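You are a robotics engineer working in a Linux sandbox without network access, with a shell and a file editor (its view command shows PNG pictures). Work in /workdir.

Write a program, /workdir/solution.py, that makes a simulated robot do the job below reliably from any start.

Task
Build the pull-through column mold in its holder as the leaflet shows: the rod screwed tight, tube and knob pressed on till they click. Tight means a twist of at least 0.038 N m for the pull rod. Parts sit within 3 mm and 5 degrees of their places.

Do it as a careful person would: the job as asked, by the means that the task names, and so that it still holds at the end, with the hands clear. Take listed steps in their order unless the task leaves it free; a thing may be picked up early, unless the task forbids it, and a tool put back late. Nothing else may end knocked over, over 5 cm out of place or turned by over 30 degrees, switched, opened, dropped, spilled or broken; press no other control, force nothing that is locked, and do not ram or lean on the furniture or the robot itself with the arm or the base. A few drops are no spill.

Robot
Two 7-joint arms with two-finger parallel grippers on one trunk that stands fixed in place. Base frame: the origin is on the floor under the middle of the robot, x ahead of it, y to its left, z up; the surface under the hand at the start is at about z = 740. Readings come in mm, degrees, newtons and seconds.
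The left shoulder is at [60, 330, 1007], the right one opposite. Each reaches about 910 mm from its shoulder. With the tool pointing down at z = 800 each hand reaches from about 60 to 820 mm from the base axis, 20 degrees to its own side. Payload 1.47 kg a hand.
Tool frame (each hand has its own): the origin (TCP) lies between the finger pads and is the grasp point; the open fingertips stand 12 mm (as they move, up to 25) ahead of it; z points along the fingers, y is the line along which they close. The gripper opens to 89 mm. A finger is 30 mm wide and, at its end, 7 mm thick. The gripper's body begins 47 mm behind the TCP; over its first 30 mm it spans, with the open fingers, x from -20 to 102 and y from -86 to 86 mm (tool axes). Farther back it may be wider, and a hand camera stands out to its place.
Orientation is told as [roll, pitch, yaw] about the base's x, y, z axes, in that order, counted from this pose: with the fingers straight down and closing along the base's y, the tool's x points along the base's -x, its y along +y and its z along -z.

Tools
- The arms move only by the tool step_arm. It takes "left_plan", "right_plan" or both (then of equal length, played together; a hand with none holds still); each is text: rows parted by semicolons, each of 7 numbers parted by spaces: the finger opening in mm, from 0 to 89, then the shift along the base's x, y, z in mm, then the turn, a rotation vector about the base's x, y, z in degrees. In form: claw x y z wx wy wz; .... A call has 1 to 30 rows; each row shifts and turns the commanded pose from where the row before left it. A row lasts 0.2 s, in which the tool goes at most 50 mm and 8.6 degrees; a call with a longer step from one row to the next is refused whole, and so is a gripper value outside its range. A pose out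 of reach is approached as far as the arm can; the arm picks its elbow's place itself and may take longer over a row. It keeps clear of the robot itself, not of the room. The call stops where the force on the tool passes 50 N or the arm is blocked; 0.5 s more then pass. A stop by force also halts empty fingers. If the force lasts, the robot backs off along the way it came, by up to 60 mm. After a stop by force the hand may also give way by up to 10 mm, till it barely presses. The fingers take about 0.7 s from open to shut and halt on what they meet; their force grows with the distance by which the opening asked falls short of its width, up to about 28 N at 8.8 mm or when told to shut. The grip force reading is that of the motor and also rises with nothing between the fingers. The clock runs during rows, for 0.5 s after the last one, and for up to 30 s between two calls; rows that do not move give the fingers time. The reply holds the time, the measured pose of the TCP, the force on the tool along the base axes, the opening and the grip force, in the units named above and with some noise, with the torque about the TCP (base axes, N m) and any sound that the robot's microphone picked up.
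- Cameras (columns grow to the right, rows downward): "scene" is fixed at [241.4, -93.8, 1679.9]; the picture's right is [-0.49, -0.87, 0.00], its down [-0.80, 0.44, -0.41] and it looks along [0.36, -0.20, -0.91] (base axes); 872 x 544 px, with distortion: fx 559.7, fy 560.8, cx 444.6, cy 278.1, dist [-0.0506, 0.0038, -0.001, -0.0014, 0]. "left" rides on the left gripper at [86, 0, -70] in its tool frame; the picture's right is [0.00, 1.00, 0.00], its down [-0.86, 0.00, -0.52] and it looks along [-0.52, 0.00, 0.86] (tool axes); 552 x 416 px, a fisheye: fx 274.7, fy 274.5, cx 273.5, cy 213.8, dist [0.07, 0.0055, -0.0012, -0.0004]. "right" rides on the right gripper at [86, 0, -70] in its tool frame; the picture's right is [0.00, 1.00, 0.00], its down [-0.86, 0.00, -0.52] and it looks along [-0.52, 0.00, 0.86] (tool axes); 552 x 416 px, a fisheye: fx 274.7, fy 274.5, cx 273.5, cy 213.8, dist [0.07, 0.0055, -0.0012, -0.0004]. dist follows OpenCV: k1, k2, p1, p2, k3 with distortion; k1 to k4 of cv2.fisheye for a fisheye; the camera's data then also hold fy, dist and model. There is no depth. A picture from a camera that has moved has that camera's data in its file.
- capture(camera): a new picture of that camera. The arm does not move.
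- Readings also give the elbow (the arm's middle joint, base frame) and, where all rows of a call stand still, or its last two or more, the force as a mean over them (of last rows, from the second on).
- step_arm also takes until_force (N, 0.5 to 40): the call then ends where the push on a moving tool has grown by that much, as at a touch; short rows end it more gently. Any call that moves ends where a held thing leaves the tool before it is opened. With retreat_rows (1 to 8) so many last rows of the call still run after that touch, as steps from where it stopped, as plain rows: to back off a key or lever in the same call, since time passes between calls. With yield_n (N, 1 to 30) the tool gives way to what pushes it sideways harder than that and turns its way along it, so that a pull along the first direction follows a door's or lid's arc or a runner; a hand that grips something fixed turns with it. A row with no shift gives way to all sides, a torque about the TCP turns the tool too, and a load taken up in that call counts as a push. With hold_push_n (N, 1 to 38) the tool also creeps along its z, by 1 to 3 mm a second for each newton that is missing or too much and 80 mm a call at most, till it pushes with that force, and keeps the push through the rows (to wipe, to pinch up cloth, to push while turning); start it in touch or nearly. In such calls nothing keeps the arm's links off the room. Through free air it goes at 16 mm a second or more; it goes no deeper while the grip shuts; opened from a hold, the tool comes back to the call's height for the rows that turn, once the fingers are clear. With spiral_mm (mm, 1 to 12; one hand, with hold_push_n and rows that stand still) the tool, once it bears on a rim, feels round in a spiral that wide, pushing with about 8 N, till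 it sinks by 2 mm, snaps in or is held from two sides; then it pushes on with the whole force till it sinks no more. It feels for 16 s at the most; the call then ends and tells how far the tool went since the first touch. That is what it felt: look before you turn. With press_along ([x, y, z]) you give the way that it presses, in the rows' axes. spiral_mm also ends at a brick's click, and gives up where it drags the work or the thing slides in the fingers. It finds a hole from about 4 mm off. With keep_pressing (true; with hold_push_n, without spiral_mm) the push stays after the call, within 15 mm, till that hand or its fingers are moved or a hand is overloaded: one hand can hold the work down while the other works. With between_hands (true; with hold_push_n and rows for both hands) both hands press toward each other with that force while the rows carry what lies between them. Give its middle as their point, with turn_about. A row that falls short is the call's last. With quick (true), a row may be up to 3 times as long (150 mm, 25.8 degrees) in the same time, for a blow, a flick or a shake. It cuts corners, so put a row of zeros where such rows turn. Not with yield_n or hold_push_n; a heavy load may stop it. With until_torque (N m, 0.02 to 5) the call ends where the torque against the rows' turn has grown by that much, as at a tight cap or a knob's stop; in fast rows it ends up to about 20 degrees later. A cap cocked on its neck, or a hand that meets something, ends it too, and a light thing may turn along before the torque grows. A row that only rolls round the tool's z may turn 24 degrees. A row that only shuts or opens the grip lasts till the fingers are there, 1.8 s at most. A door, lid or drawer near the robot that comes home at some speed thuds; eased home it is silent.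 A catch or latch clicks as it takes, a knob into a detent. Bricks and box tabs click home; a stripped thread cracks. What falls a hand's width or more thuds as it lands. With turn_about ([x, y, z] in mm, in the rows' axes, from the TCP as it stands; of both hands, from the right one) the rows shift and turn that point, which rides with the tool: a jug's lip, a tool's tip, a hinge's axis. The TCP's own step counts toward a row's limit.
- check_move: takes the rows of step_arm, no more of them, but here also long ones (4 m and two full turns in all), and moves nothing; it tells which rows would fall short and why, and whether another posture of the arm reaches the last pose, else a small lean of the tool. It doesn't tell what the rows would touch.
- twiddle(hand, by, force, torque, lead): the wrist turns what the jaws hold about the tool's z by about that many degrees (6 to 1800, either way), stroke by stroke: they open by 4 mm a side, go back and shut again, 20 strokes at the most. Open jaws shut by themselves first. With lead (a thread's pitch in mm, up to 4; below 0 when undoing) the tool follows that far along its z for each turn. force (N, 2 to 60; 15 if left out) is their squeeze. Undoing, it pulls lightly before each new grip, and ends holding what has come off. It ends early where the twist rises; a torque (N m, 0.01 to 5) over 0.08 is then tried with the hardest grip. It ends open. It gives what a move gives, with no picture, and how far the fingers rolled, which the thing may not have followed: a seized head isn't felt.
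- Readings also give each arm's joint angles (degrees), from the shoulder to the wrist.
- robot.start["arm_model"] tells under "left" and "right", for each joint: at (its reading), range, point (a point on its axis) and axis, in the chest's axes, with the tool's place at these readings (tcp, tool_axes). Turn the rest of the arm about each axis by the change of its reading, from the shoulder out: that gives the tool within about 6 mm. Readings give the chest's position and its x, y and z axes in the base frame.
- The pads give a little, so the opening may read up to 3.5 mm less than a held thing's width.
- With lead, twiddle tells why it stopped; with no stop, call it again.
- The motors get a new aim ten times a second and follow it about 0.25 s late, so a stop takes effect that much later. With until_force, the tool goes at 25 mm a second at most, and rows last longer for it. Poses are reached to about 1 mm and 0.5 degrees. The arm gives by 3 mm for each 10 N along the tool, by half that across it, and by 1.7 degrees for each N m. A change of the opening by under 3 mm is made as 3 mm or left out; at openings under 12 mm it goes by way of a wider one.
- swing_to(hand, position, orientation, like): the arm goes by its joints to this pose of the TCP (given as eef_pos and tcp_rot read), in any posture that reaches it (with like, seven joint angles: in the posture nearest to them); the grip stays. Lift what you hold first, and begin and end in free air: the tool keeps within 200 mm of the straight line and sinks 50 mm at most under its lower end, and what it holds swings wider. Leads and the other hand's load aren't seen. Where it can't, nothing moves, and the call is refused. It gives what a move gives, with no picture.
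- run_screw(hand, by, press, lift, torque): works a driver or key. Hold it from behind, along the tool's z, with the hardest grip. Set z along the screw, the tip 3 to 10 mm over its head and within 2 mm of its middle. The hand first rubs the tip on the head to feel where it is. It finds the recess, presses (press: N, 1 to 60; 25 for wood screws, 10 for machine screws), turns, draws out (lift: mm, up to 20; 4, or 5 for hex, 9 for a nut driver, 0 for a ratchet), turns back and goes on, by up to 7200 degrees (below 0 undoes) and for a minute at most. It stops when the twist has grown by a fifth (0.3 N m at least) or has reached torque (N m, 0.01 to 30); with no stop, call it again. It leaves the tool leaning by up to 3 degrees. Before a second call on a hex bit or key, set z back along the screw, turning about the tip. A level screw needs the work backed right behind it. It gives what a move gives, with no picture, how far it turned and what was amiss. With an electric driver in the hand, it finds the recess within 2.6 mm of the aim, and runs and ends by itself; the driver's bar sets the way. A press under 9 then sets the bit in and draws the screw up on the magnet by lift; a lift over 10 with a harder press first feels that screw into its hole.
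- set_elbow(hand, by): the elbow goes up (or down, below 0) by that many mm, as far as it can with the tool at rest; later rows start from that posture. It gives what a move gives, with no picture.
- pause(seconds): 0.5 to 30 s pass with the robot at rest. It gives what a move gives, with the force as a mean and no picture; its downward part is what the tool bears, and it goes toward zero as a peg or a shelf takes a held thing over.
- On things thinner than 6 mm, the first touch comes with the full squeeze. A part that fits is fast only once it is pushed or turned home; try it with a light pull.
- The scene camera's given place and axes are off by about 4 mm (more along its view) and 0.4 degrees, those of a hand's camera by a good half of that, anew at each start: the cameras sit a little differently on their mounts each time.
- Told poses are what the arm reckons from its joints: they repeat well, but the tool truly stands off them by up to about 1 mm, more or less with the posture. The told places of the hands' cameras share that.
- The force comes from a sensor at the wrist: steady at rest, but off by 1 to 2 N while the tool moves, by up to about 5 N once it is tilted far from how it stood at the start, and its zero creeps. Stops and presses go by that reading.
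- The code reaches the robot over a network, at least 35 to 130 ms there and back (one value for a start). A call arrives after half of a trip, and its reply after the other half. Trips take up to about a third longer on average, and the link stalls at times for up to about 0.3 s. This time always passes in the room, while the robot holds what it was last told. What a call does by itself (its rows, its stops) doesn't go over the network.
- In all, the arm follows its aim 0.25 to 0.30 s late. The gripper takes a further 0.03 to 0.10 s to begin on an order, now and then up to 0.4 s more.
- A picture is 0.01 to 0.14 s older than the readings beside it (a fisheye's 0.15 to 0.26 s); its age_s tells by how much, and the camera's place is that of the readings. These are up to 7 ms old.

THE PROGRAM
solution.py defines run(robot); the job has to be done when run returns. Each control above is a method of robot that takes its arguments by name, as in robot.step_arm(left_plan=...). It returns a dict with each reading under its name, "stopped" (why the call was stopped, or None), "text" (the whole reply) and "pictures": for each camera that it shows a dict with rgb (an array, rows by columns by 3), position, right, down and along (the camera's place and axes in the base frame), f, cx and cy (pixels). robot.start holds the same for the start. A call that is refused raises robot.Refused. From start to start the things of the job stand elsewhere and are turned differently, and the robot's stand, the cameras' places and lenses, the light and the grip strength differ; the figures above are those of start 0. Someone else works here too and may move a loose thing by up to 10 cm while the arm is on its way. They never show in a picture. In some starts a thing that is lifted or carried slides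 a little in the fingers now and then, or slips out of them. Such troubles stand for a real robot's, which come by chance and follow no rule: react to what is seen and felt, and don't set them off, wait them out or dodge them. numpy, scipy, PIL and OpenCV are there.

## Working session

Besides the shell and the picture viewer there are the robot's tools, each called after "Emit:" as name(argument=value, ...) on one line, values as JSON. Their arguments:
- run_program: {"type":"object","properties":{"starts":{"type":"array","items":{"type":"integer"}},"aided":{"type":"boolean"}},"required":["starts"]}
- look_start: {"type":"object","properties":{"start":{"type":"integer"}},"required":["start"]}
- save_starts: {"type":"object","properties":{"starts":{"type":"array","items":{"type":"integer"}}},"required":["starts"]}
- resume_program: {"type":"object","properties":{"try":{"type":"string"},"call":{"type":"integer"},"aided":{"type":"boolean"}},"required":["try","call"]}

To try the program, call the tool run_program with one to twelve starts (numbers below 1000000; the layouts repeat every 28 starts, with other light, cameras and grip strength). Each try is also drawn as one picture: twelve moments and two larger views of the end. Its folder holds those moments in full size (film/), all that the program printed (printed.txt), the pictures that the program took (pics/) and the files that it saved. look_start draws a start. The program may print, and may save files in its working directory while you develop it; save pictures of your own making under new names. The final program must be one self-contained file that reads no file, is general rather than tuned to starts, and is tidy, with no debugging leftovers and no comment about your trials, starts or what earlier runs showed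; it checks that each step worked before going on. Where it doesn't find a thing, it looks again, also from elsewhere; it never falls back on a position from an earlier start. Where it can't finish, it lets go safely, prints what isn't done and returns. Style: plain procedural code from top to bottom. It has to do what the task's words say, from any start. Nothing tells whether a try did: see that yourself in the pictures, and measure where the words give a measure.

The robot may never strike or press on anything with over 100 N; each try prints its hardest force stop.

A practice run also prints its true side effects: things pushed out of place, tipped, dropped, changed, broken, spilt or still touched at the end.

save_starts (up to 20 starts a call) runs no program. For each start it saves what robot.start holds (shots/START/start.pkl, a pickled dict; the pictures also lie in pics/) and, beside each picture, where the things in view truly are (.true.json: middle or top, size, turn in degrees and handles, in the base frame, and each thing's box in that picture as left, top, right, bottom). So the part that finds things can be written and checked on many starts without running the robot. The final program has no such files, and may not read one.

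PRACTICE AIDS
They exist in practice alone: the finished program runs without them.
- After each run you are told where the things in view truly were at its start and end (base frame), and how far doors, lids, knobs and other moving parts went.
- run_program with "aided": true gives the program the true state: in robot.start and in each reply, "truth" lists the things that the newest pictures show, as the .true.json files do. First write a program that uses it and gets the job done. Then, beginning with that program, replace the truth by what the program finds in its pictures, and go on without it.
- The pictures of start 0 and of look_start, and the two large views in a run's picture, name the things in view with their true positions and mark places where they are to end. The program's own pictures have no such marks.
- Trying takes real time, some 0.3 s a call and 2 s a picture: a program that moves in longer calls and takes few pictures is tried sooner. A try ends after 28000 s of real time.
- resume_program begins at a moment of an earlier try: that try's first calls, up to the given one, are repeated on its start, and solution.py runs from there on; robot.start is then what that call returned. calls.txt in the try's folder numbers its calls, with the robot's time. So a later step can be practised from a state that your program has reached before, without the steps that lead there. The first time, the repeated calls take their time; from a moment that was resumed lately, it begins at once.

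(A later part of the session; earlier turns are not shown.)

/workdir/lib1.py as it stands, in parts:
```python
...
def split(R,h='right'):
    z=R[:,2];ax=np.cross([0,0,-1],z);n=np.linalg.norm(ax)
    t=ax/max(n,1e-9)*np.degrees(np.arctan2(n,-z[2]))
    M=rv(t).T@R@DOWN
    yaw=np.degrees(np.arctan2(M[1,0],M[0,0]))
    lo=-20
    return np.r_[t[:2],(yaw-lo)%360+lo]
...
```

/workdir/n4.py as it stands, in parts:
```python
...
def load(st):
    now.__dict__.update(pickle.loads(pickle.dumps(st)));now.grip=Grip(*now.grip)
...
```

Emit:
run_program(starts=[75,76,77,78,79,80,81,82,83,84,85,86])

```text
start 75: the program ran to its end; ended at 672 s after 320 calls; force stops 0; side effects: none; picture: runs/041_start75/film.png
truly, at the start (base frame, mm): foot cup middle [505.0, -47.0, 752.0], turned 153.0 degrees; pattern screen middle [699.0, -485.0, 750.0], turned -57.0 degrees; guide lid middle [446.0, -416.0, 748.0], turned -39.0 degrees; pouring cone middle [684.0, -144.0, 762.0], turned 59.0 degrees; pull rod middle [596.0, -400.0, 821.0], turned 66.0 degrees; square tube middle [410.0, -151.0, 765.0], turned -130.0 degrees; pull knob middle [673.0, -317.0, 751.0], turned -42.0 degrees; bottle cap middle [543.0, 30.0, 755.0], turned 90.0 degrees; dripper middle [483.0, 60.0, 752.0], turned 90.0 degrees; dripper middle [483.0, 120.0, 752.0], turned 90.0 degrees; bottle cap middle [608.0, 30.0, 755.0], turned 90.0 degrees; parts block middle [583.0, -430.0, 755.0], turned -114.0 degrees; dripper middle [483.0, 180.0, 752.0], turned 90.0 degrees; bottle cap middle [673.0, 30.0, 755.0], turned 90.0 degrees
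truly, at the end (base frame, mm): foot cup middle [589.0, -279.0, 762.0], turned 90.0 degrees; pattern screen middle [589.0, -279.0, 765.0], turned -89.0 degrees; guide lid middle [588.0, -279.0, 861.0], turned 0.0 degrees; pouring cone middle [588.0, -279.0, 877.0], turned 51.0 degrees; pull rod middle [589.0, -279.0, 843.0], turned 68.0 degrees; square tube middle [589.0, -279.0, 809.0], turned -90.0 degrees; pull knob middle [589.0, -279.0, 921.0], turned -44.0 degrees; rosemary scent bottle middle [498.0, 395.0, 788.0], turned -87.0 degrees; parts block middle [583.0, -430.0, 755.0], turned -114.0 degrees; spearmint scent bottle middle [588.0, 415.0, 788.0], turned -86.0 degrees; dripper middle [483.0, 180.0, 752.0], turned 90.0 degrees; notched rail middle [473.0, 605.0, 750.0], turned -90.0 degrees; notched rail middle [525.0, 605.0, 750.0], turned -90.0 degrees; eucalyptus scent bottle middle [683.0, 385.0, 788.0], turned -96.0 degrees; dripper middle [483.0, 120.0, 752.0], turned 90.0 degrees
The column mold is built.

start 76: the program ran to its end; ended at 798 s after 394 calls; force stops 0; side effects: none; picture: runs/041_start76/film.png
truly, at the start (base frame, mm): foot cup middle [452.0, -251.0, 752.0], turned 145.0 degrees; pattern screen middle [622.0, -81.0, 750.0], turned -89.0 degrees; guide lid middle [436.0, -484.0, 748.0], turned 3.0 degrees; pouring cone middle [751.0, -413.0, 757.0], turned 107.0 degrees; pull rod middle [653.0, -377.0, 821.0], turned 100.0 degrees; square tube middle [701.0, -160.0, 765.0], turned -123.0 degrees; pull knob middle [479.0, -384.0, 751.0], turned -126.0 degrees; parts block middle [659.0, -409.0, 755.0], turned -80.0 degrees; dripper middle [483.0, 60.0, 752.0], turned 90.0 degrees; bottle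 cap middle [543.0, 30.0, 755.0], turned 90.0 degrees; dripper middle [483.0, 120.0, 752.0], turned 90.0 degrees; bottle cap middle [608.0, 30.0, 755.0], turned 90.0 degrees; dripper middle [483.0, 180.0, 752.0], turned 90.0 degrees; bottle cap middle [673.0, 30.0, 755.0], turned 90.0 degrees
truly, at the end (base frame, mm): foot cup middle [588.0, -280.0, 762.0], turned -180.0 degrees; pattern screen middle [588.0, -280.0, 765.0], turned -89.0 degrees; guide lid middle [588.0, -280.0, 861.0], turned 0.0 degrees; pouring cone middle [588.0, -280.0, 877.0], turned 45.0 degrees; pull rod middle [588.0, -280.0, 843.0], turned 101.0 degrees; square tube middle [588.0, -280.0, 809.0], turned 90.0 degrees; pull knob middle [588.0, -280.0, 921.0], turned -124.0 degrees; rosemary scent bottle middle [498.0, 395.0, 788.0], turned -87.0 degrees; spearmint scent bottle middle [588.0, 415.0, 788.0], turned -86.0 degrees; parts block middle [659.0, -409.0, 755.0], turned -80.0 degrees; dripper middle [483.0, 180.0, 752.0], turned 90.0 degrees; notched rail middle [473.0, 605.0, 750.0], turned -90.0 degrees; eucalyptus scent bottle middle [683.0, 385.0, 788.0], turned -96.0 degrees; notched rail middle [525.0, 605.0, 750.0], turned -90.0 degrees; dripper middle [483.0, 120.0, 752.0], turned 90.0 degrees
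Mishap: the fingers did not close on the knob.
The column mold is built.

start 77: the program ran to its end; ended at 746 s after 363 calls; force stops 0; side effects: none; picture: runs/041_start77/film.png
truly, at the start (base frame, mm): foot cup middle [447.0, -311.0, 752.0], turned 84.0 degrees; pattern screen middle [709.0, -257.0, 750.0], turned -110.0 degrees; guide lid middle [664.0, -136.0, 748.0], turned -76.0 degrees; pouring cone middle [517.0, -306.0, 757.0], turned 61.0 degrees; pull rod middle [531.0, -372.0, 821.0], turned 95.0 degrees; square tube middle [431.0, -55.0, 765.0], turned -41.0 degrees; pull knob middle [502.0, -147.0, 751.0], turned 154.0 degrees; bottle cap middle [543.0, 30.0, 755.0], turned 90.0 degrees; dripper middle [483.0, 60.0, 752.0], turned 90.0 degrees; dripper middle [483.0, 120.0, 752.0], turned 90.0 degrees; bottle cap middle [608.0, 30.0, 755.0], turned 90.0 degrees; dripper middle [483.0, 180.0, 752.0], turned 90.0 degrees; bottle cap middle [673.0, 30.0, 755.0], turned 90.0 degrees; parts block middle [534.0, -404.0, 755.0], turned -85.0 degrees
truly, at the end (base frame, mm): foot cup middle [588.0, -280.0, 762.0], turned 90.0 degrees; pattern screen middle [588.0, -280.0, 765.0], turned -179.0 degrees; guide lid middle [588.0, -280.0, 861.0], turned -90.0 degrees; pouring cone middle [588.0, -279.0, 877.0], turned -17.0 degrees; pull rod middle [588.0, -280.0, 843.0], turned 98.0 degrees; square tube middle [588.0, -280.0, 809.0], turned -90.0 degrees; pull knob middle [588.0, -280.0, 921.0], turned 142.0 degrees; rosemary scent bottle middle [498.0, 395.0, 788.0], turned -87.0 degrees; parts block middle [534.0, -404.0, 755.0], turned -85.0 degrees; spearmint scent bottle middle [588.0, 415.0, 788.0], turned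 -86.0 degrees; dripper middle [483.0, 180.0, 752.0], turned 90.0 degrees; notched rail middle [473.0, 605.0, 750.0], turned -90.0 degrees; eucalyptus scent bottle middle [683.0, 385.0, 788.0], turned -96.0 degrees; notched rail middle [525.0, 605.0, 750.0], turned -90.0 degrees; dripper middle [483.0, 120.0, 752.0], turned 90.0 degrees
Mishap: the knob is no longer where it was.
The column mold is built.

start 78: the program ran to its end; ended at 743 s after 347 calls; force stops 0; side effects: none; picture: runs/041_start78/film.png
truly, at the start (base frame, mm): foot cup middle [424.0, -317.0, 752.0], turned 82.0 degrees; pattern screen middle [646.0, -142.0, 750.0], turned -68.0 degrees; guide lid middle [503.0, -452.0, 748.0], turned -37.0 degrees; pouring cone middle [696.0, -462.0, 762.0], turned -135.0 degrees; pull rod middle [646.0, -426.0, 821.0], turned 70.0 degrees; square tube middle [484.0, -55.0, 765.0], turned -89.0 degrees; pull knob middle [460.0, -529.0, 751.0], turned 78.0 degrees; dripper middle [483.0, 60.0, 752.0], turned 90.0 degrees; bottle cap middle [543.0, 30.0, 755.0], turned 90.0 degrees; dripper middle [483.0, 120.0, 752.0], turned 90.0 degrees; bottle cap middle [608.0, 30.0, 755.0], turned 90.0 degrees; dripper middle [483.0, 180.0, 752.0], turned 90.0 degrees; parts block middle [636.0, -456.0, 755.0], turned -110.0 degrees; bottle cap middle [673.0, 30.0, 755.0], turned 90.0 degrees
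truly, at the end (base frame, mm): foot cup middle [589.0, -279.0, 762.0], turned 90.0 degrees; pattern screen middle [589.0, -279.0, 765.0], turned -89.0 degrees; guide lid middle [588.0, -279.0, 861.0], turned 0.0 degrees; pouring cone middle [588.0, -280.0, 877.0], turned -124.0 degrees; pull rod middle [589.0, -279.0, 843.0], turned 71.0 degrees; square tube middle [589.0, -279.0, 809.0], turned 90.0 degrees; pull knob middle [589.0, -279.0, 921.0], turned 74.0 degrees; rosemary scent bottle middle [498.0, 395.0, 788.0], turned -87.0 degrees; spearmint scent bottle middle [588.0, 415.0, 788.0], turned -86.0 degrees; parts block middle [635.0, -456.0, 755.0], turned -110.0 degrees; dripper middle [483.0, 180.0, 752.0], turned 90.0 degrees; notched rail middle [473.0, 605.0, 750.0], turned -90.0 degrees; eucalyptus scent bottle middle [683.0, 385.0, 788.0], turned -96.0 degrees; notched rail middle [525.0, 605.0, 750.0], turned -90.0 degrees; dripper middle [483.0, 120.0, 752.0], turned 90.0 degrees
Mishap: the fingers did not close on the screen.
The column mold is built.

start 79: the program ran to its end; ended at 747 s after 359 calls; force stops 0; side effects: none; picture: runs/041_start79/film.png
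truly, at the start (base frame, mm): foot cup middle [653.0, -274.0, 752.0], turned 82.0 degrees; pattern screen middle [549.0, -191.0, 750.0], turned 166.0 degrees; guide lid middle [436.0, -334.0, 748.0], turned 154.0 degrees; pouring cone middle [525.0, -315.0, 762.0], turned 109.0 degrees; pull rod middle [573.0, -534.0, 821.0], turned 112.0 degrees; square tube middle [707.0, -376.0, 765.0], turned -178.0 degrees; pull knob middle [488.0, -423.0, 751.0], turned 10.0 degrees; dripper middle [483.0, -40.0, 752.0], turned 90.0 degrees; dripper middle [483.0, 20.0, 752.0], turned 90.0 degrees; bottle cap middle [543.0, -70.0, 755.0], turned 90.0 degrees; dripper middle [483.0, 80.0, 752.0], turned 90.0 degrees; bottle cap middle [608.0, -70.0, 755.0], turned 90.0 degrees; bottle cap middle [673.0, -70.0, 755.0], turned 90.0 degrees; parts block middle [585.0, -563.0, 755.0], turned -68.0 degrees; rosemary scent bottle middle [498.0, 295.0, 788.0], turned -87.0 degrees; spearmint scent bottle middle [588.0, 315.0, 788.0], turned -86.0 degrees
truly, at the end (base frame, mm): foot cup middle [588.0, -380.0, 762.0], turned 90.0 degrees; pattern screen middle [589.0, -380.0, 765.0], turned -179.0 degrees; guide lid middle [588.0, -380.0, 861.0], turned -180.0 degrees; pouring cone middle [588.0, -380.0, 877.0], turned 113.0 degrees; pull rod middle [589.0, -380.0, 843.0], turned 112.0 degrees; square tube middle [588.0, -380.0, 809.0], turned 90.0 degrees; pull knob middle [589.0, -380.0, 921.0], turned 11.0 degrees; rosemary scent bottle middle [498.0, 295.0, 788.0], turned -87.0 degrees; parts block middle [585.0, -563.0, 755.0], turned -68.0 degrees; notched rail middle [473.0, 505.0, 750.0], turned -90.0 degrees; spearmint scent bottle middle [588.0, 315.0, 788.0],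 turned -86.0 degrees; notched rail middle [525.0, 505.0, 750.0], turned -90.0 degrees; light slat middle [498.0, 628.0, 749.0], turned 0.0 degrees
The column mold is built.

start 80: the program ran to its end; ended at 808 s after 395 calls; force stops 0; side effects: none; picture: runs/041_start80/film.png
truly, at the start (base frame, mm): foot cup middle [458.0, -207.0, 752.0], turned 125.0 degrees; pattern screen middle [665.0, -389.0, 750.0], turned 70.0 degrees; guide lid middle [389.0, -429.0, 748.0], turned -86.0 degrees; pouring cone middle [570.0, -282.0, 772.0], turned -91.0 degrees; pull rod middle [586.0, -419.0, 821.0], turned 92.0 degrees; square tube middle [559.0, -80.0, 765.0], turned 126.0 degrees; pull knob middle [697.0, -273.0, 751.0], turned -81.0 degrees; parts block middle [587.0, -451.0, 755.0], turned -88.0 degrees; dripper middle [483.0, 60.0, 752.0], turned 90.0 degrees; bottle cap middle [543.0, 30.0, 755.0], turned 90.0 degrees; dripper middle [483.0, 120.0, 752.0], turned 90.0 degrees; bottle cap middle [608.0, 30.0, 755.0], turned 90.0 degrees; dripper middle [483.0, 180.0, 752.0], turned 90.0 degrees; bottle cap middle [673.0, 30.0, 755.0], turned 90.0 degrees
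truly, at the end (base frame, mm): foot cup middle [588.0, -279.0, 762.0], turned 90.0 degrees; pattern screen middle [588.0, -279.0, 765.0], turned 91.0 degrees; guide lid middle [588.0, -280.0, 861.0], turned -90.0 degrees; pouring cone middle [588.0, -280.0, 877.0], turned -84.0 degrees; pull rod middle [588.0, -279.0, 843.0], turned 92.0 degrees; square tube middle [588.0, -279.0, 809.0], turned 90.0 degrees; pull knob middle [588.0, -279.0, 921.0], turned -139.0 degrees; rosemary scent bottle middle [498.0, 395.0, 788.0], turned -87.0 degrees; parts block middle [587.0, -451.0, 755.0], turned -88.0 degrees; spearmint scent bottle middle [588.0, 415.0, 788.0], turned -86.0 degrees; dripper middle [483.0, 180.0, 752.0], turned 90.0 degrees; notched rail middle [473.0, 605.0, 750.0], turned -90.0 degrees; eucalyptus scent bottle middle [683.0, 385.0, 788.0], turned -96.0 degrees; notched rail middle [525.0, 605.0, 750.0], turned -90.0 degrees; dripper middle [483.0, 120.0, 752.0], turned 90.0 degrees
Mishap: the knob is no longer where it was.
The column mold is built.

start 81: the program ran to its end; ended at 702 s after 332 calls; force stops 0; side effects: none; picture: runs/041_start81/film.png
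truly, at the start (base frame, mm): foot cup middle [667.0, -139.0, 752.0], turned 34.0 degrees; pattern screen middle [491.0, -254.0, 750.0], turned 32.0 degrees; guide lid middle [651.0, -400.0, 748.0], turned -74.0 degrees; pouring cone middle [571.0, -337.0, 762.0], turned 47.0 degrees; pull rod middle [784.0, -409.0, 821.0], turned 124.0 degrees; square tube middle [797.0, -169.0, 765.0], turned -2.0 degrees; pull knob middle [623.0, -230.0, 751.0], turned 6.0 degrees; rosemary scent bottle middle [598.0, 395.0, 788.0], turned -87.0 degrees; notched rail middle [573.0, 605.0, 750.0], turned -90.0 degrees; spearmint scent bottle middle [688.0, 415.0, 788.0], turned -86.0 degrees; notched rail middle [625.0, 605.0, 750.0], turned -90.0 degrees
truly, at the end (base frame, mm): foot cup middle [689.0, -280.0, 762.0], turned 0.0 degrees; pattern screen middle [689.0, -280.0, 765.0], turned 1.0 degrees; guide lid middle [688.0, -280.0, 861.0], turned -90.0 degrees; pouring cone middle [688.0, -280.0, 877.0], turned 45.0 degrees; pull rod middle [689.0, -280.0, 843.0], turned 125.0 degrees; square tube middle [689.0, -280.0, 809.0], turned -90.0 degrees; pull knob middle [689.0, -280.0, 921.0], turned 9.0 degrees; rosemary scent bottle middle [598.0, 395.0, 788.0], turned -87.0 degrees; spearmint scent bottle middle [688.0, 415.0, 788.0], turned -86.0 degrees
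The column mold is built.

start 82: the program ran to its end; ended at 728 s after 356 calls; force stops 0; side effects: none; picture: runs/041_start82/film.png
truly, at the start (base frame, mm): foot cup middle [505.0, -410.0, 752.0], turned 3.0 degrees; pattern screen middle [730.0, -231.0, 750.0], turned 121.0 degrees; guide lid middle [659.0, -323.0, 748.0], turned 2.0 degrees; pouring cone middle [696.0, -465.0, 762.0], turned -179.0 degrees; pull rod middle [618.0, -396.0, 821.0], turned 107.0 degrees; square tube middle [377.0, -224.0, 765.0], turned 12.0 degrees; pull knob middle [729.0, -356.0, 751.0], turned -114.0 degrees; bottle cap middle [543.0, 30.0, 755.0], turned 90.0 degrees; dripper middle [483.0, 60.0, 752.0], turned 90.0 degrees; dripper middle [483.0, 120.0, 752.0], turned 90.0 degrees; bottle cap middle [608.0, 30.0, 755.0], turned 90.0 degrees; dripper middle [483.0, 180.0, 752.0], turned 90.0 degrees; bottle cap middle [673.0, 30.0, 755.0], turned 90.0 degrees; parts block middle [628.0, -426.0, 755.0], turned -73.0 degrees
truly, at the end (base frame, mm): foot cup middle [588.0, -279.0, 762.0], turned 0.0 degrees; guide lid middle [588.0, -279.0, 861.0], turned 0.0 degrees; pouring cone middle [589.0, -279.0, 877.0], turned 174.0 degrees; pull rod middle [589.0, -279.0, 843.0], turned 109.0 degrees; square tube middle [588.0, -279.0, 809.0], turned -90.0 degrees; pull knob middle [589.0, -279.0, 921.0], turned -51.0 degrees; rosemary scent bottle middle [498.0, 395.0, 788.0], turned -87.0 degrees; spearmint scent bottle middle [588.0, 415.0, 788.0], turned -86.0 degrees; parts block middle [628.0, -426.0, 755.0], turned -73.0 degrees; dripper middle [483.0, 180.0, 752.0], turned 90.0 degrees; notched rail middle [473.0, 605.0, 750.0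], turned -90.0 degrees; eucalyptus scent bottle middle [683.0, 385.0, 788.0], turned -96.0 degrees; notched rail middle [525.0, 605.0, 750.0], turned -90.0 degrees; dripper middle [483.0, 120.0, 752.0], turned 90.0 degrees
Mishap: the fingers did not close on the cup.
The column mold is built.

start 83: the program ran to its end; ended at 664 s after 316 calls; force stops 0; side effects: none; picture: runs/041_start83/film.png
truly, at the start (base frame, mm): foot cup middle [443.0, -238.0, 752.0], turned 150.0 degrees; pattern screen middle [685.0, -180.0, 750.0], turned -13.0 degrees; guide lid middle [728.0, -294.0, 748.0], turned 8.0 degrees; pouring cone middle [504.0, -335.0, 762.0], turned 26.0 degrees; pull rod middle [665.0, -364.0, 821.0], turned 75.0 degrees; square tube middle [390.0, -132.0, 765.0], turned 28.0 degrees; pull knob middle [408.0, -370.0, 751.0], turned -145.0 degrees; bottle cap middle [543.0, 30.0, 755.0], turned 90.0 degrees; dripper middle [483.0, 60.0, 752.0], turned 90.0 degrees; bottle cap middle [608.0, 30.0, 755.0], turned 90.0 degrees; dripper middle [483.0, 120.0, 752.0], turned 90.0 degrees; bottle cap middle [673.0, 30.0, 755.0], turned 90.0 degrees; dripper middle [483.0, 180.0, 752.0], turned 90.0 degrees; parts block middle [657.0, -395.0, 755.0], turned -105.0 degrees
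truly, at the end (base frame, mm): foot cup middle [589.0, -280.0, 762.0], turned 180.0 degrees; pattern screen middle [589.0, -280.0, 765.0], turned -1.0 degrees; guide lid middle [588.0, -280.0, 861.0], turned 0.0 degrees; pouring cone middle [589.0, -280.0, 877.0], turned 18.0 degrees; pull rod middle [589.0, -280.0, 843.0], turned 75.0 degrees; square tube middle [589.0, -280.0, 809.0], turned -90.0 degrees; pull knob middle [589.0, -280.0, 921.0], turned -139.0 degrees; rosemary scent bottle middle [498.0, 395.0, 788.0], turned -87.0 degrees; spearmint scent bottle middle [588.0, 415.0, 788.0], turned -86.0 degrees; parts block middle [657.0, -395.0, 755.0], turned -105.0 degrees; dripper middle [483.0, 180.0, 752.0], turned 90.0 degrees; notched rail middle [473.0, 605.0, 750.0], turned -90.0 degrees; eucalyptus scent bottle middle [683.0, 385.0, 788.0], turned -96.0 degrees; notched rail middle [525.0, 605.0, 750.0], turned -90.0 degrees; dripper middle [483.0, 120.0, 752.0], turned 90.0 degrees
The column mold is built.

start 84: the program ran to its end; ended at 761 s after 353 calls; force stops 0; side effects: none; picture: runs/041_start84/film.png
truly, at the start (base frame, mm): foot cup middle [464.0, -240.0, 752.0], turned 70.0 degrees; pattern screen middle [739.0, -302.0, 750.0], turned 38.0 degrees; guide lid middle [616.0, -412.0, 748.0], turned 88.0 degrees; pouring cone middle [472.0, -429.0, 762.0], turned 146.0 degrees; pull rod middle [715.0, -413.0, 821.0], turned 72.0 degrees; square tube middle [669.0, -52.0, 765.0], turned -28.0 degrees; pull knob middle [706.0, -186.0, 751.0], turned 46.0 degrees; dripper middle [533.0, 60.0, 752.0], turned 90.0 degrees; bottle cap middle [593.0, 30.0, 755.0], turned 90.0 degrees; dripper middle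 [533.0, 120.0, 752.0], turned 90.0 degrees; bottle cap middle [658.0, 30.0, 755.0], turned 90.0 degrees; dripper middle [533.0, 180.0, 752.0], turned 90.0 degrees; bottle cap middle [723.0, 30.0, 755.0], turned 90.0 degrees
truly, at the end (base frame, mm): foot cup middle [638.0, -280.0, 762.0], turned 90.0 degrees; pattern screen middle [639.0, -280.0, 765.0], turned 1.0 degrees; guide lid middle [638.0, -280.0, 861.0], turned 90.0 degrees; pouring cone middle [638.0, -280.0, 877.0], turned 146.0 degrees; pull rod middle [639.0, -280.0, 843.0], turned 72.0 degrees; square tube middle [638.0, -280.0, 809.0], turned 90.0 degrees; pull knob middle [639.0, -280.0, 921.0], turned 38.0 degrees; rosemary scent bottle middle [548.0, 395.0, 788.0], turned -87.0 degrees; spearmint scent bottle middle [638.0, 415.0, 788.0], turned -86.0 degrees; dripper middle [533.0, 180.0, 752.0], turned 90.0 degrees; parts block middle [705.0, -443.0, 755.0], turned -108.0 degrees; notched rail middle [523.0, 605.0, 750.0], turned -90.0 degrees
Mishap: the fingers did not close on the cup.
The column mold is built.

start 85: the program ran to its end; ended at 710 s after 342 calls; force stops 0; side effects: none; picture: runs/041_start85/film.png
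truly, at the start (base frame, mm): foot cup middle [592.0, -152.0, 752.0], turned -55.0 degrees; pattern screen middle [441.0, -313.0, 750.0], turned -174.0 degrees; guide lid middle [472.0, -178.0, 748.0], turned -34.0 degrees; pouring cone middle [598.0, -539.0, 757.0], turned 33.0 degrees; pull rod middle [562.0, -404.0, 821.0], turned 91.0 degrees; square tube middle [354.0, -157.0, 765.0], turned 95.0 degrees; pull knob middle [618.0, -591.0, 751.0], turned 30.0 degrees; dripper middle [483.0, 60.0, 752.0], turned 90.0 degrees; bottle cap middle [543.0, 30.0, 755.0], turned 90.0 degrees; parts block middle [563.0, -436.0, 755.0], turned -89.0 degrees; dripper middle [483.0, 120.0, 752.0], turned 90.0 degrees; bottle cap middle [608.0, 30.0, 755.0], turned 90.0 degrees; dripper middle [483.0, 180.0, 752.0], turned 90.0 degrees; bottle cap middle [673.0, 30.0, 755.0], turned 90.0 degrees
truly, at the end (base frame, mm): foot cup middle [588.0, -280.0, 762.0], turned -90.0 degrees; pattern screen middle [588.0, -280.0, 765.0], turned -180.0 degrees; guide lid middle [588.0, -280.0, 861.0], turned 0.0 degrees; pouring cone middle [588.0, -280.0, 877.0], turned 74.0 degrees; pull rod middle [588.0, -280.0, 843.0], turned 94.0 degrees; square tube middle [588.0, -280.0, 809.0], turned -90.0 degrees; pull knob middle [588.0, -280.0, 921.0], turned 33.0 degrees; rosemary scent bottle middle [498.0, 395.0, 788.0], turned -87.0 degrees; parts block middle [563.0, -436.0, 755.0], turned -89.0 degrees; spearmint scent bottle middle [588.0, 415.0, 788.0], turned -86.0 degrees; dripper middle [483.0, 180.0, 752.0], turned 90.0 degrees; notched rail middle [473.0, 605.0, 750.0], turned -90.0 degrees; eucalyptus scent bottle middle [683.0, 385.0, 788.0], turned -96.0 degrees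; notched rail middle [525.0, 605.0, 750.0], turned -90.0 degrees; dripper middle [483.0, 120.0, 752.0], turned 90.0 degrees
The column mold is built.

start 86: the program ran to its end; ended at 829 s after 411 calls; force stops 0; side effects: none; picture: runs/041_start86/film.png
truly, at the start (base frame, mm): foot cup middle [556.0, -433.0, 752.0], turned 57.0 degrees; pattern screen middle [774.0, -230.0, 750.0], turned -15.0 degrees; guide lid middle [485.0, -186.0, 748.0], turned -128.0 degrees; pouring cone middle [758.0, -521.0, 762.0], turned 165.0 degrees; pull rod middle [646.0, -408.0, 821.0], turned 103.0 degrees; square tube middle [529.0, -305.0, 765.0], turned 63.0 degrees; pull knob middle [543.0, -549.0, 751.0], turned -177.0 degrees; parts block middle [654.0, -440.0, 755.0], turned -77.0 degrees; dripper middle [533.0, 60.0, 752.0], turned 90.0 degrees; bottle cap middle [593.0, 30.0, 755.0], turned 90.0 degrees; dripper middle [533.0, 120.0, 752.0], turned 90.0 degrees; bottle cap middle [658.0, 30.0, 755.0], turned 90.0 degrees; dripper middle [533.0, 180.0, 752.0], turned 90.0 degrees; bottle cap middle [723.0, 30.0, 755.0], turned 90.0 degrees
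truly, at the end (base frame, mm): foot cup middle [639.0, -279.0, 762.0], turned 0.0 degrees; pattern screen middle [639.0, -279.0, 765.0], turned 91.0 degrees; guide lid middle [638.0, -280.0, 861.0], turned -90.0 degrees; pouring cone middle [639.0, -279.0, 877.0], turned 167.0 degrees; pull rod middle [639.0, -279.0, 843.0], turned 106.0 degrees; square tube middle [639.0, -279.0, 809.0], turned 90.0 degrees; pull knob middle [639.0, -279.0, 921.0], turned -174.0 degrees; rosemary scent bottle middle [548.0, 395.0, 788.0], turned -87.0 degrees; parts block middle [654.0, -440.0, 755.0], turned -77.0 degrees; spearmint scent bottle middle [638.0, 415.0, 788.0], turned -86.0 degrees; dripper middle [533.0, 180.0, 752.0], turned 90.0 degrees; notched rail middle [523.0, 605.0, 750.0], turned -90.0 degrees
Mishap: the cup is no longer where it was.
Mishap: the cup has slipped from the fingers.
Mishap: the tube has slid too far in the fingers.
The column mold is built.
```

```bash
cd /workdir; ls runs/041_start82/pics | head -24 | tr '\n' ' '; sed -n 34,44p runs/041_start82/calls.txt | tr '\n' ';'; echo; sed -n 34,44p runs/041_start84/calls.txt | tr '\n' ';'
cat > s5.py <<'EOF'
import glob,sys,cv2,numpy as np
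rows=[]
for s in (82,84):
    P=sorted(glob.glob(f'runs/041_start{s}/pics/*right.png'))
    P=[p for p in P if not p.split('/')[-1].startswith('000')]
    print([p.split('/')[-1] for p in P[:18]])
    rows.append(np.hstack([cv2.resize(cv2.imread(P[k]),(368,277)) for k in (1,11,9,16)]))
cv2.imwrite('w/a.png',np.vstack(rows))
EOF
python s5.py
```

```text
000_left.json 000_left.png 000_right.json 000_right.png 000_scene.json 000_scene.png 009_right.json 009_right.png 012_right.json 012_right.png 016_right.json 016_right.png 019_right.json 019_right.png 023_right.json 023_right.png 026_right.json 026_right.png 030_right.json 030_right.png 034_right.json 034_right.png 037_right.json 037_right.png 34 76.1 s capture;35 77.5 s step_arm;36 78.2 s step_arm;37 81.0 s step_arm;38 82.0 s step_arm;39 83.2 s step_arm;40 85.1 s step_arm;41 86.1 s step_arm;42 90.7 s step_arm;43 91.8 s swing_to;44 93.6 s step_arm;
34 83.1 s capture;35 84.2 s step_arm;36 85.2 s step_arm;37 88.1 s step_arm;38 89.4 s step_arm;39 90.4 s step_arm;40 92.5 s step_arm;41 93.6 s step_arm;42 96.7 s step_arm;43 98.1 s swing_to;44 99.8 s step_arm;['009_right.png', '012_right.png', '016_right.png', '019_right.png', '023_right.png', '026_right.png', '030_right.png', '034_right.png', '037_right.png', '041_right.png', '056_right.png', '060_right.png', '063_right.png', '067_right.png', '070_right.png', '074_right.png', '078_right.png', '087_right.png']
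['009_right.png', '012_right.png', '016_right.png', '019_right.png', '023_right.png', '026_right.png', '030_right.png', '034_right.png', '037_right.png', '042_right.png', '058_right.png', '062_right.png', '065_right.png', '069_right.png', '072_right.png', '076_right.png', '080_right.png', '089_right.png']
```

View /workdir/w/a.png

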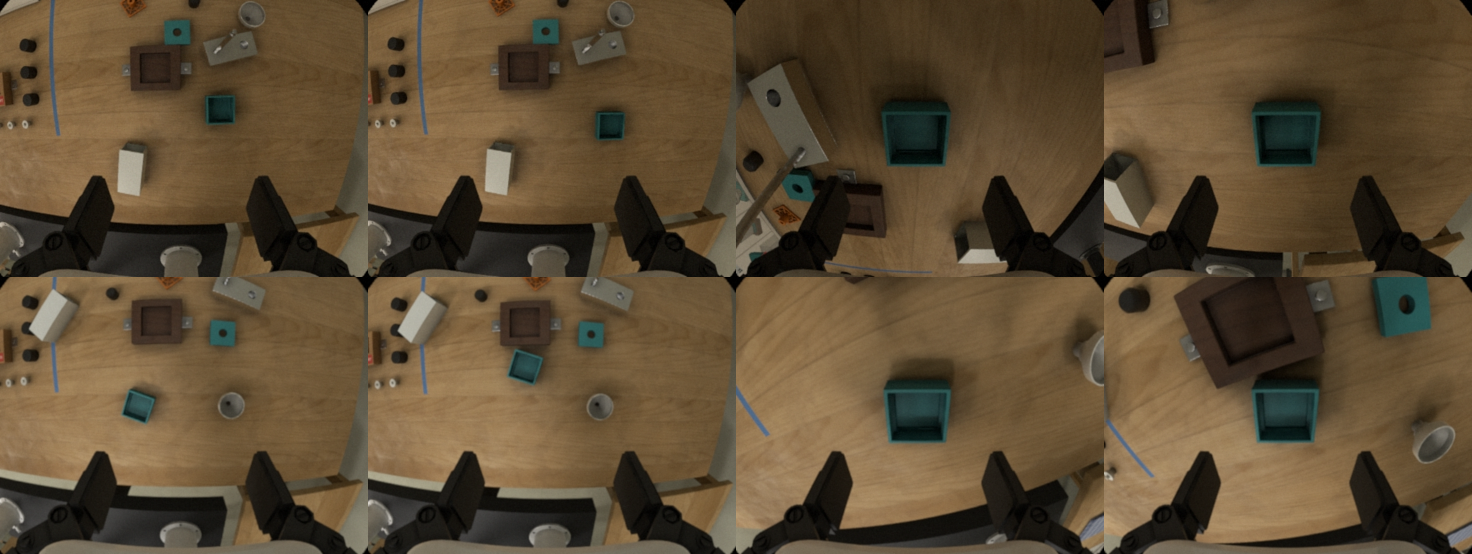

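```bash
cd /workdir && cat > s5.py <<'EOF'
import glob,json,cv2,numpy as np
rows=[]
for s,ks in ((76,(0,1)),(77,(1,2)),(78,(2,3)),(80,(4,4))):
    P=sorted(glob.glob(f'runs/041_start{s}/pics/*right.png'))[1:]
    pos=np.array([json.load(open(p[:-3]+'json'))['position'] for p in P])
    k=ks[0] if s!=78 else 3
    if s==77: k=2
    same=[i for i in range(len(P)) if np.linalg.norm(pos[i]-pos[k])<5]
    print(s,[P[i][-13:-10] for i in same])
    rows.append(np.hstack([cv2.resize(cv2.imread(P[i]),(368,277)) for i in (same[0],same[-1])]))
cv2.imwrite('w/a.png',np.vstack([np.hstack(rows[:2]),np.hstack(rows[2:])]))
EOF
python s5.py; cmp solution.py w/final_041.py && echo same
```

```text
76 ['010', '302', '369']
77 ['016', '329']
78 ['019', '104']
80 ['023', '076', '378']
same
```

View /workdir/w/a.png

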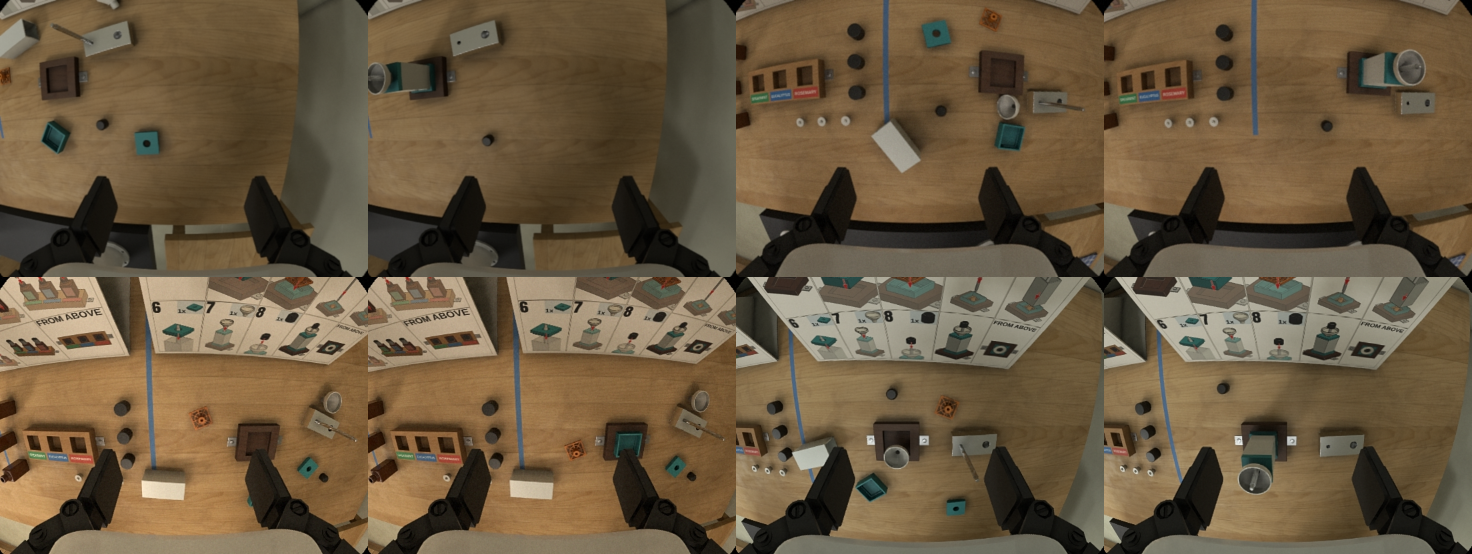

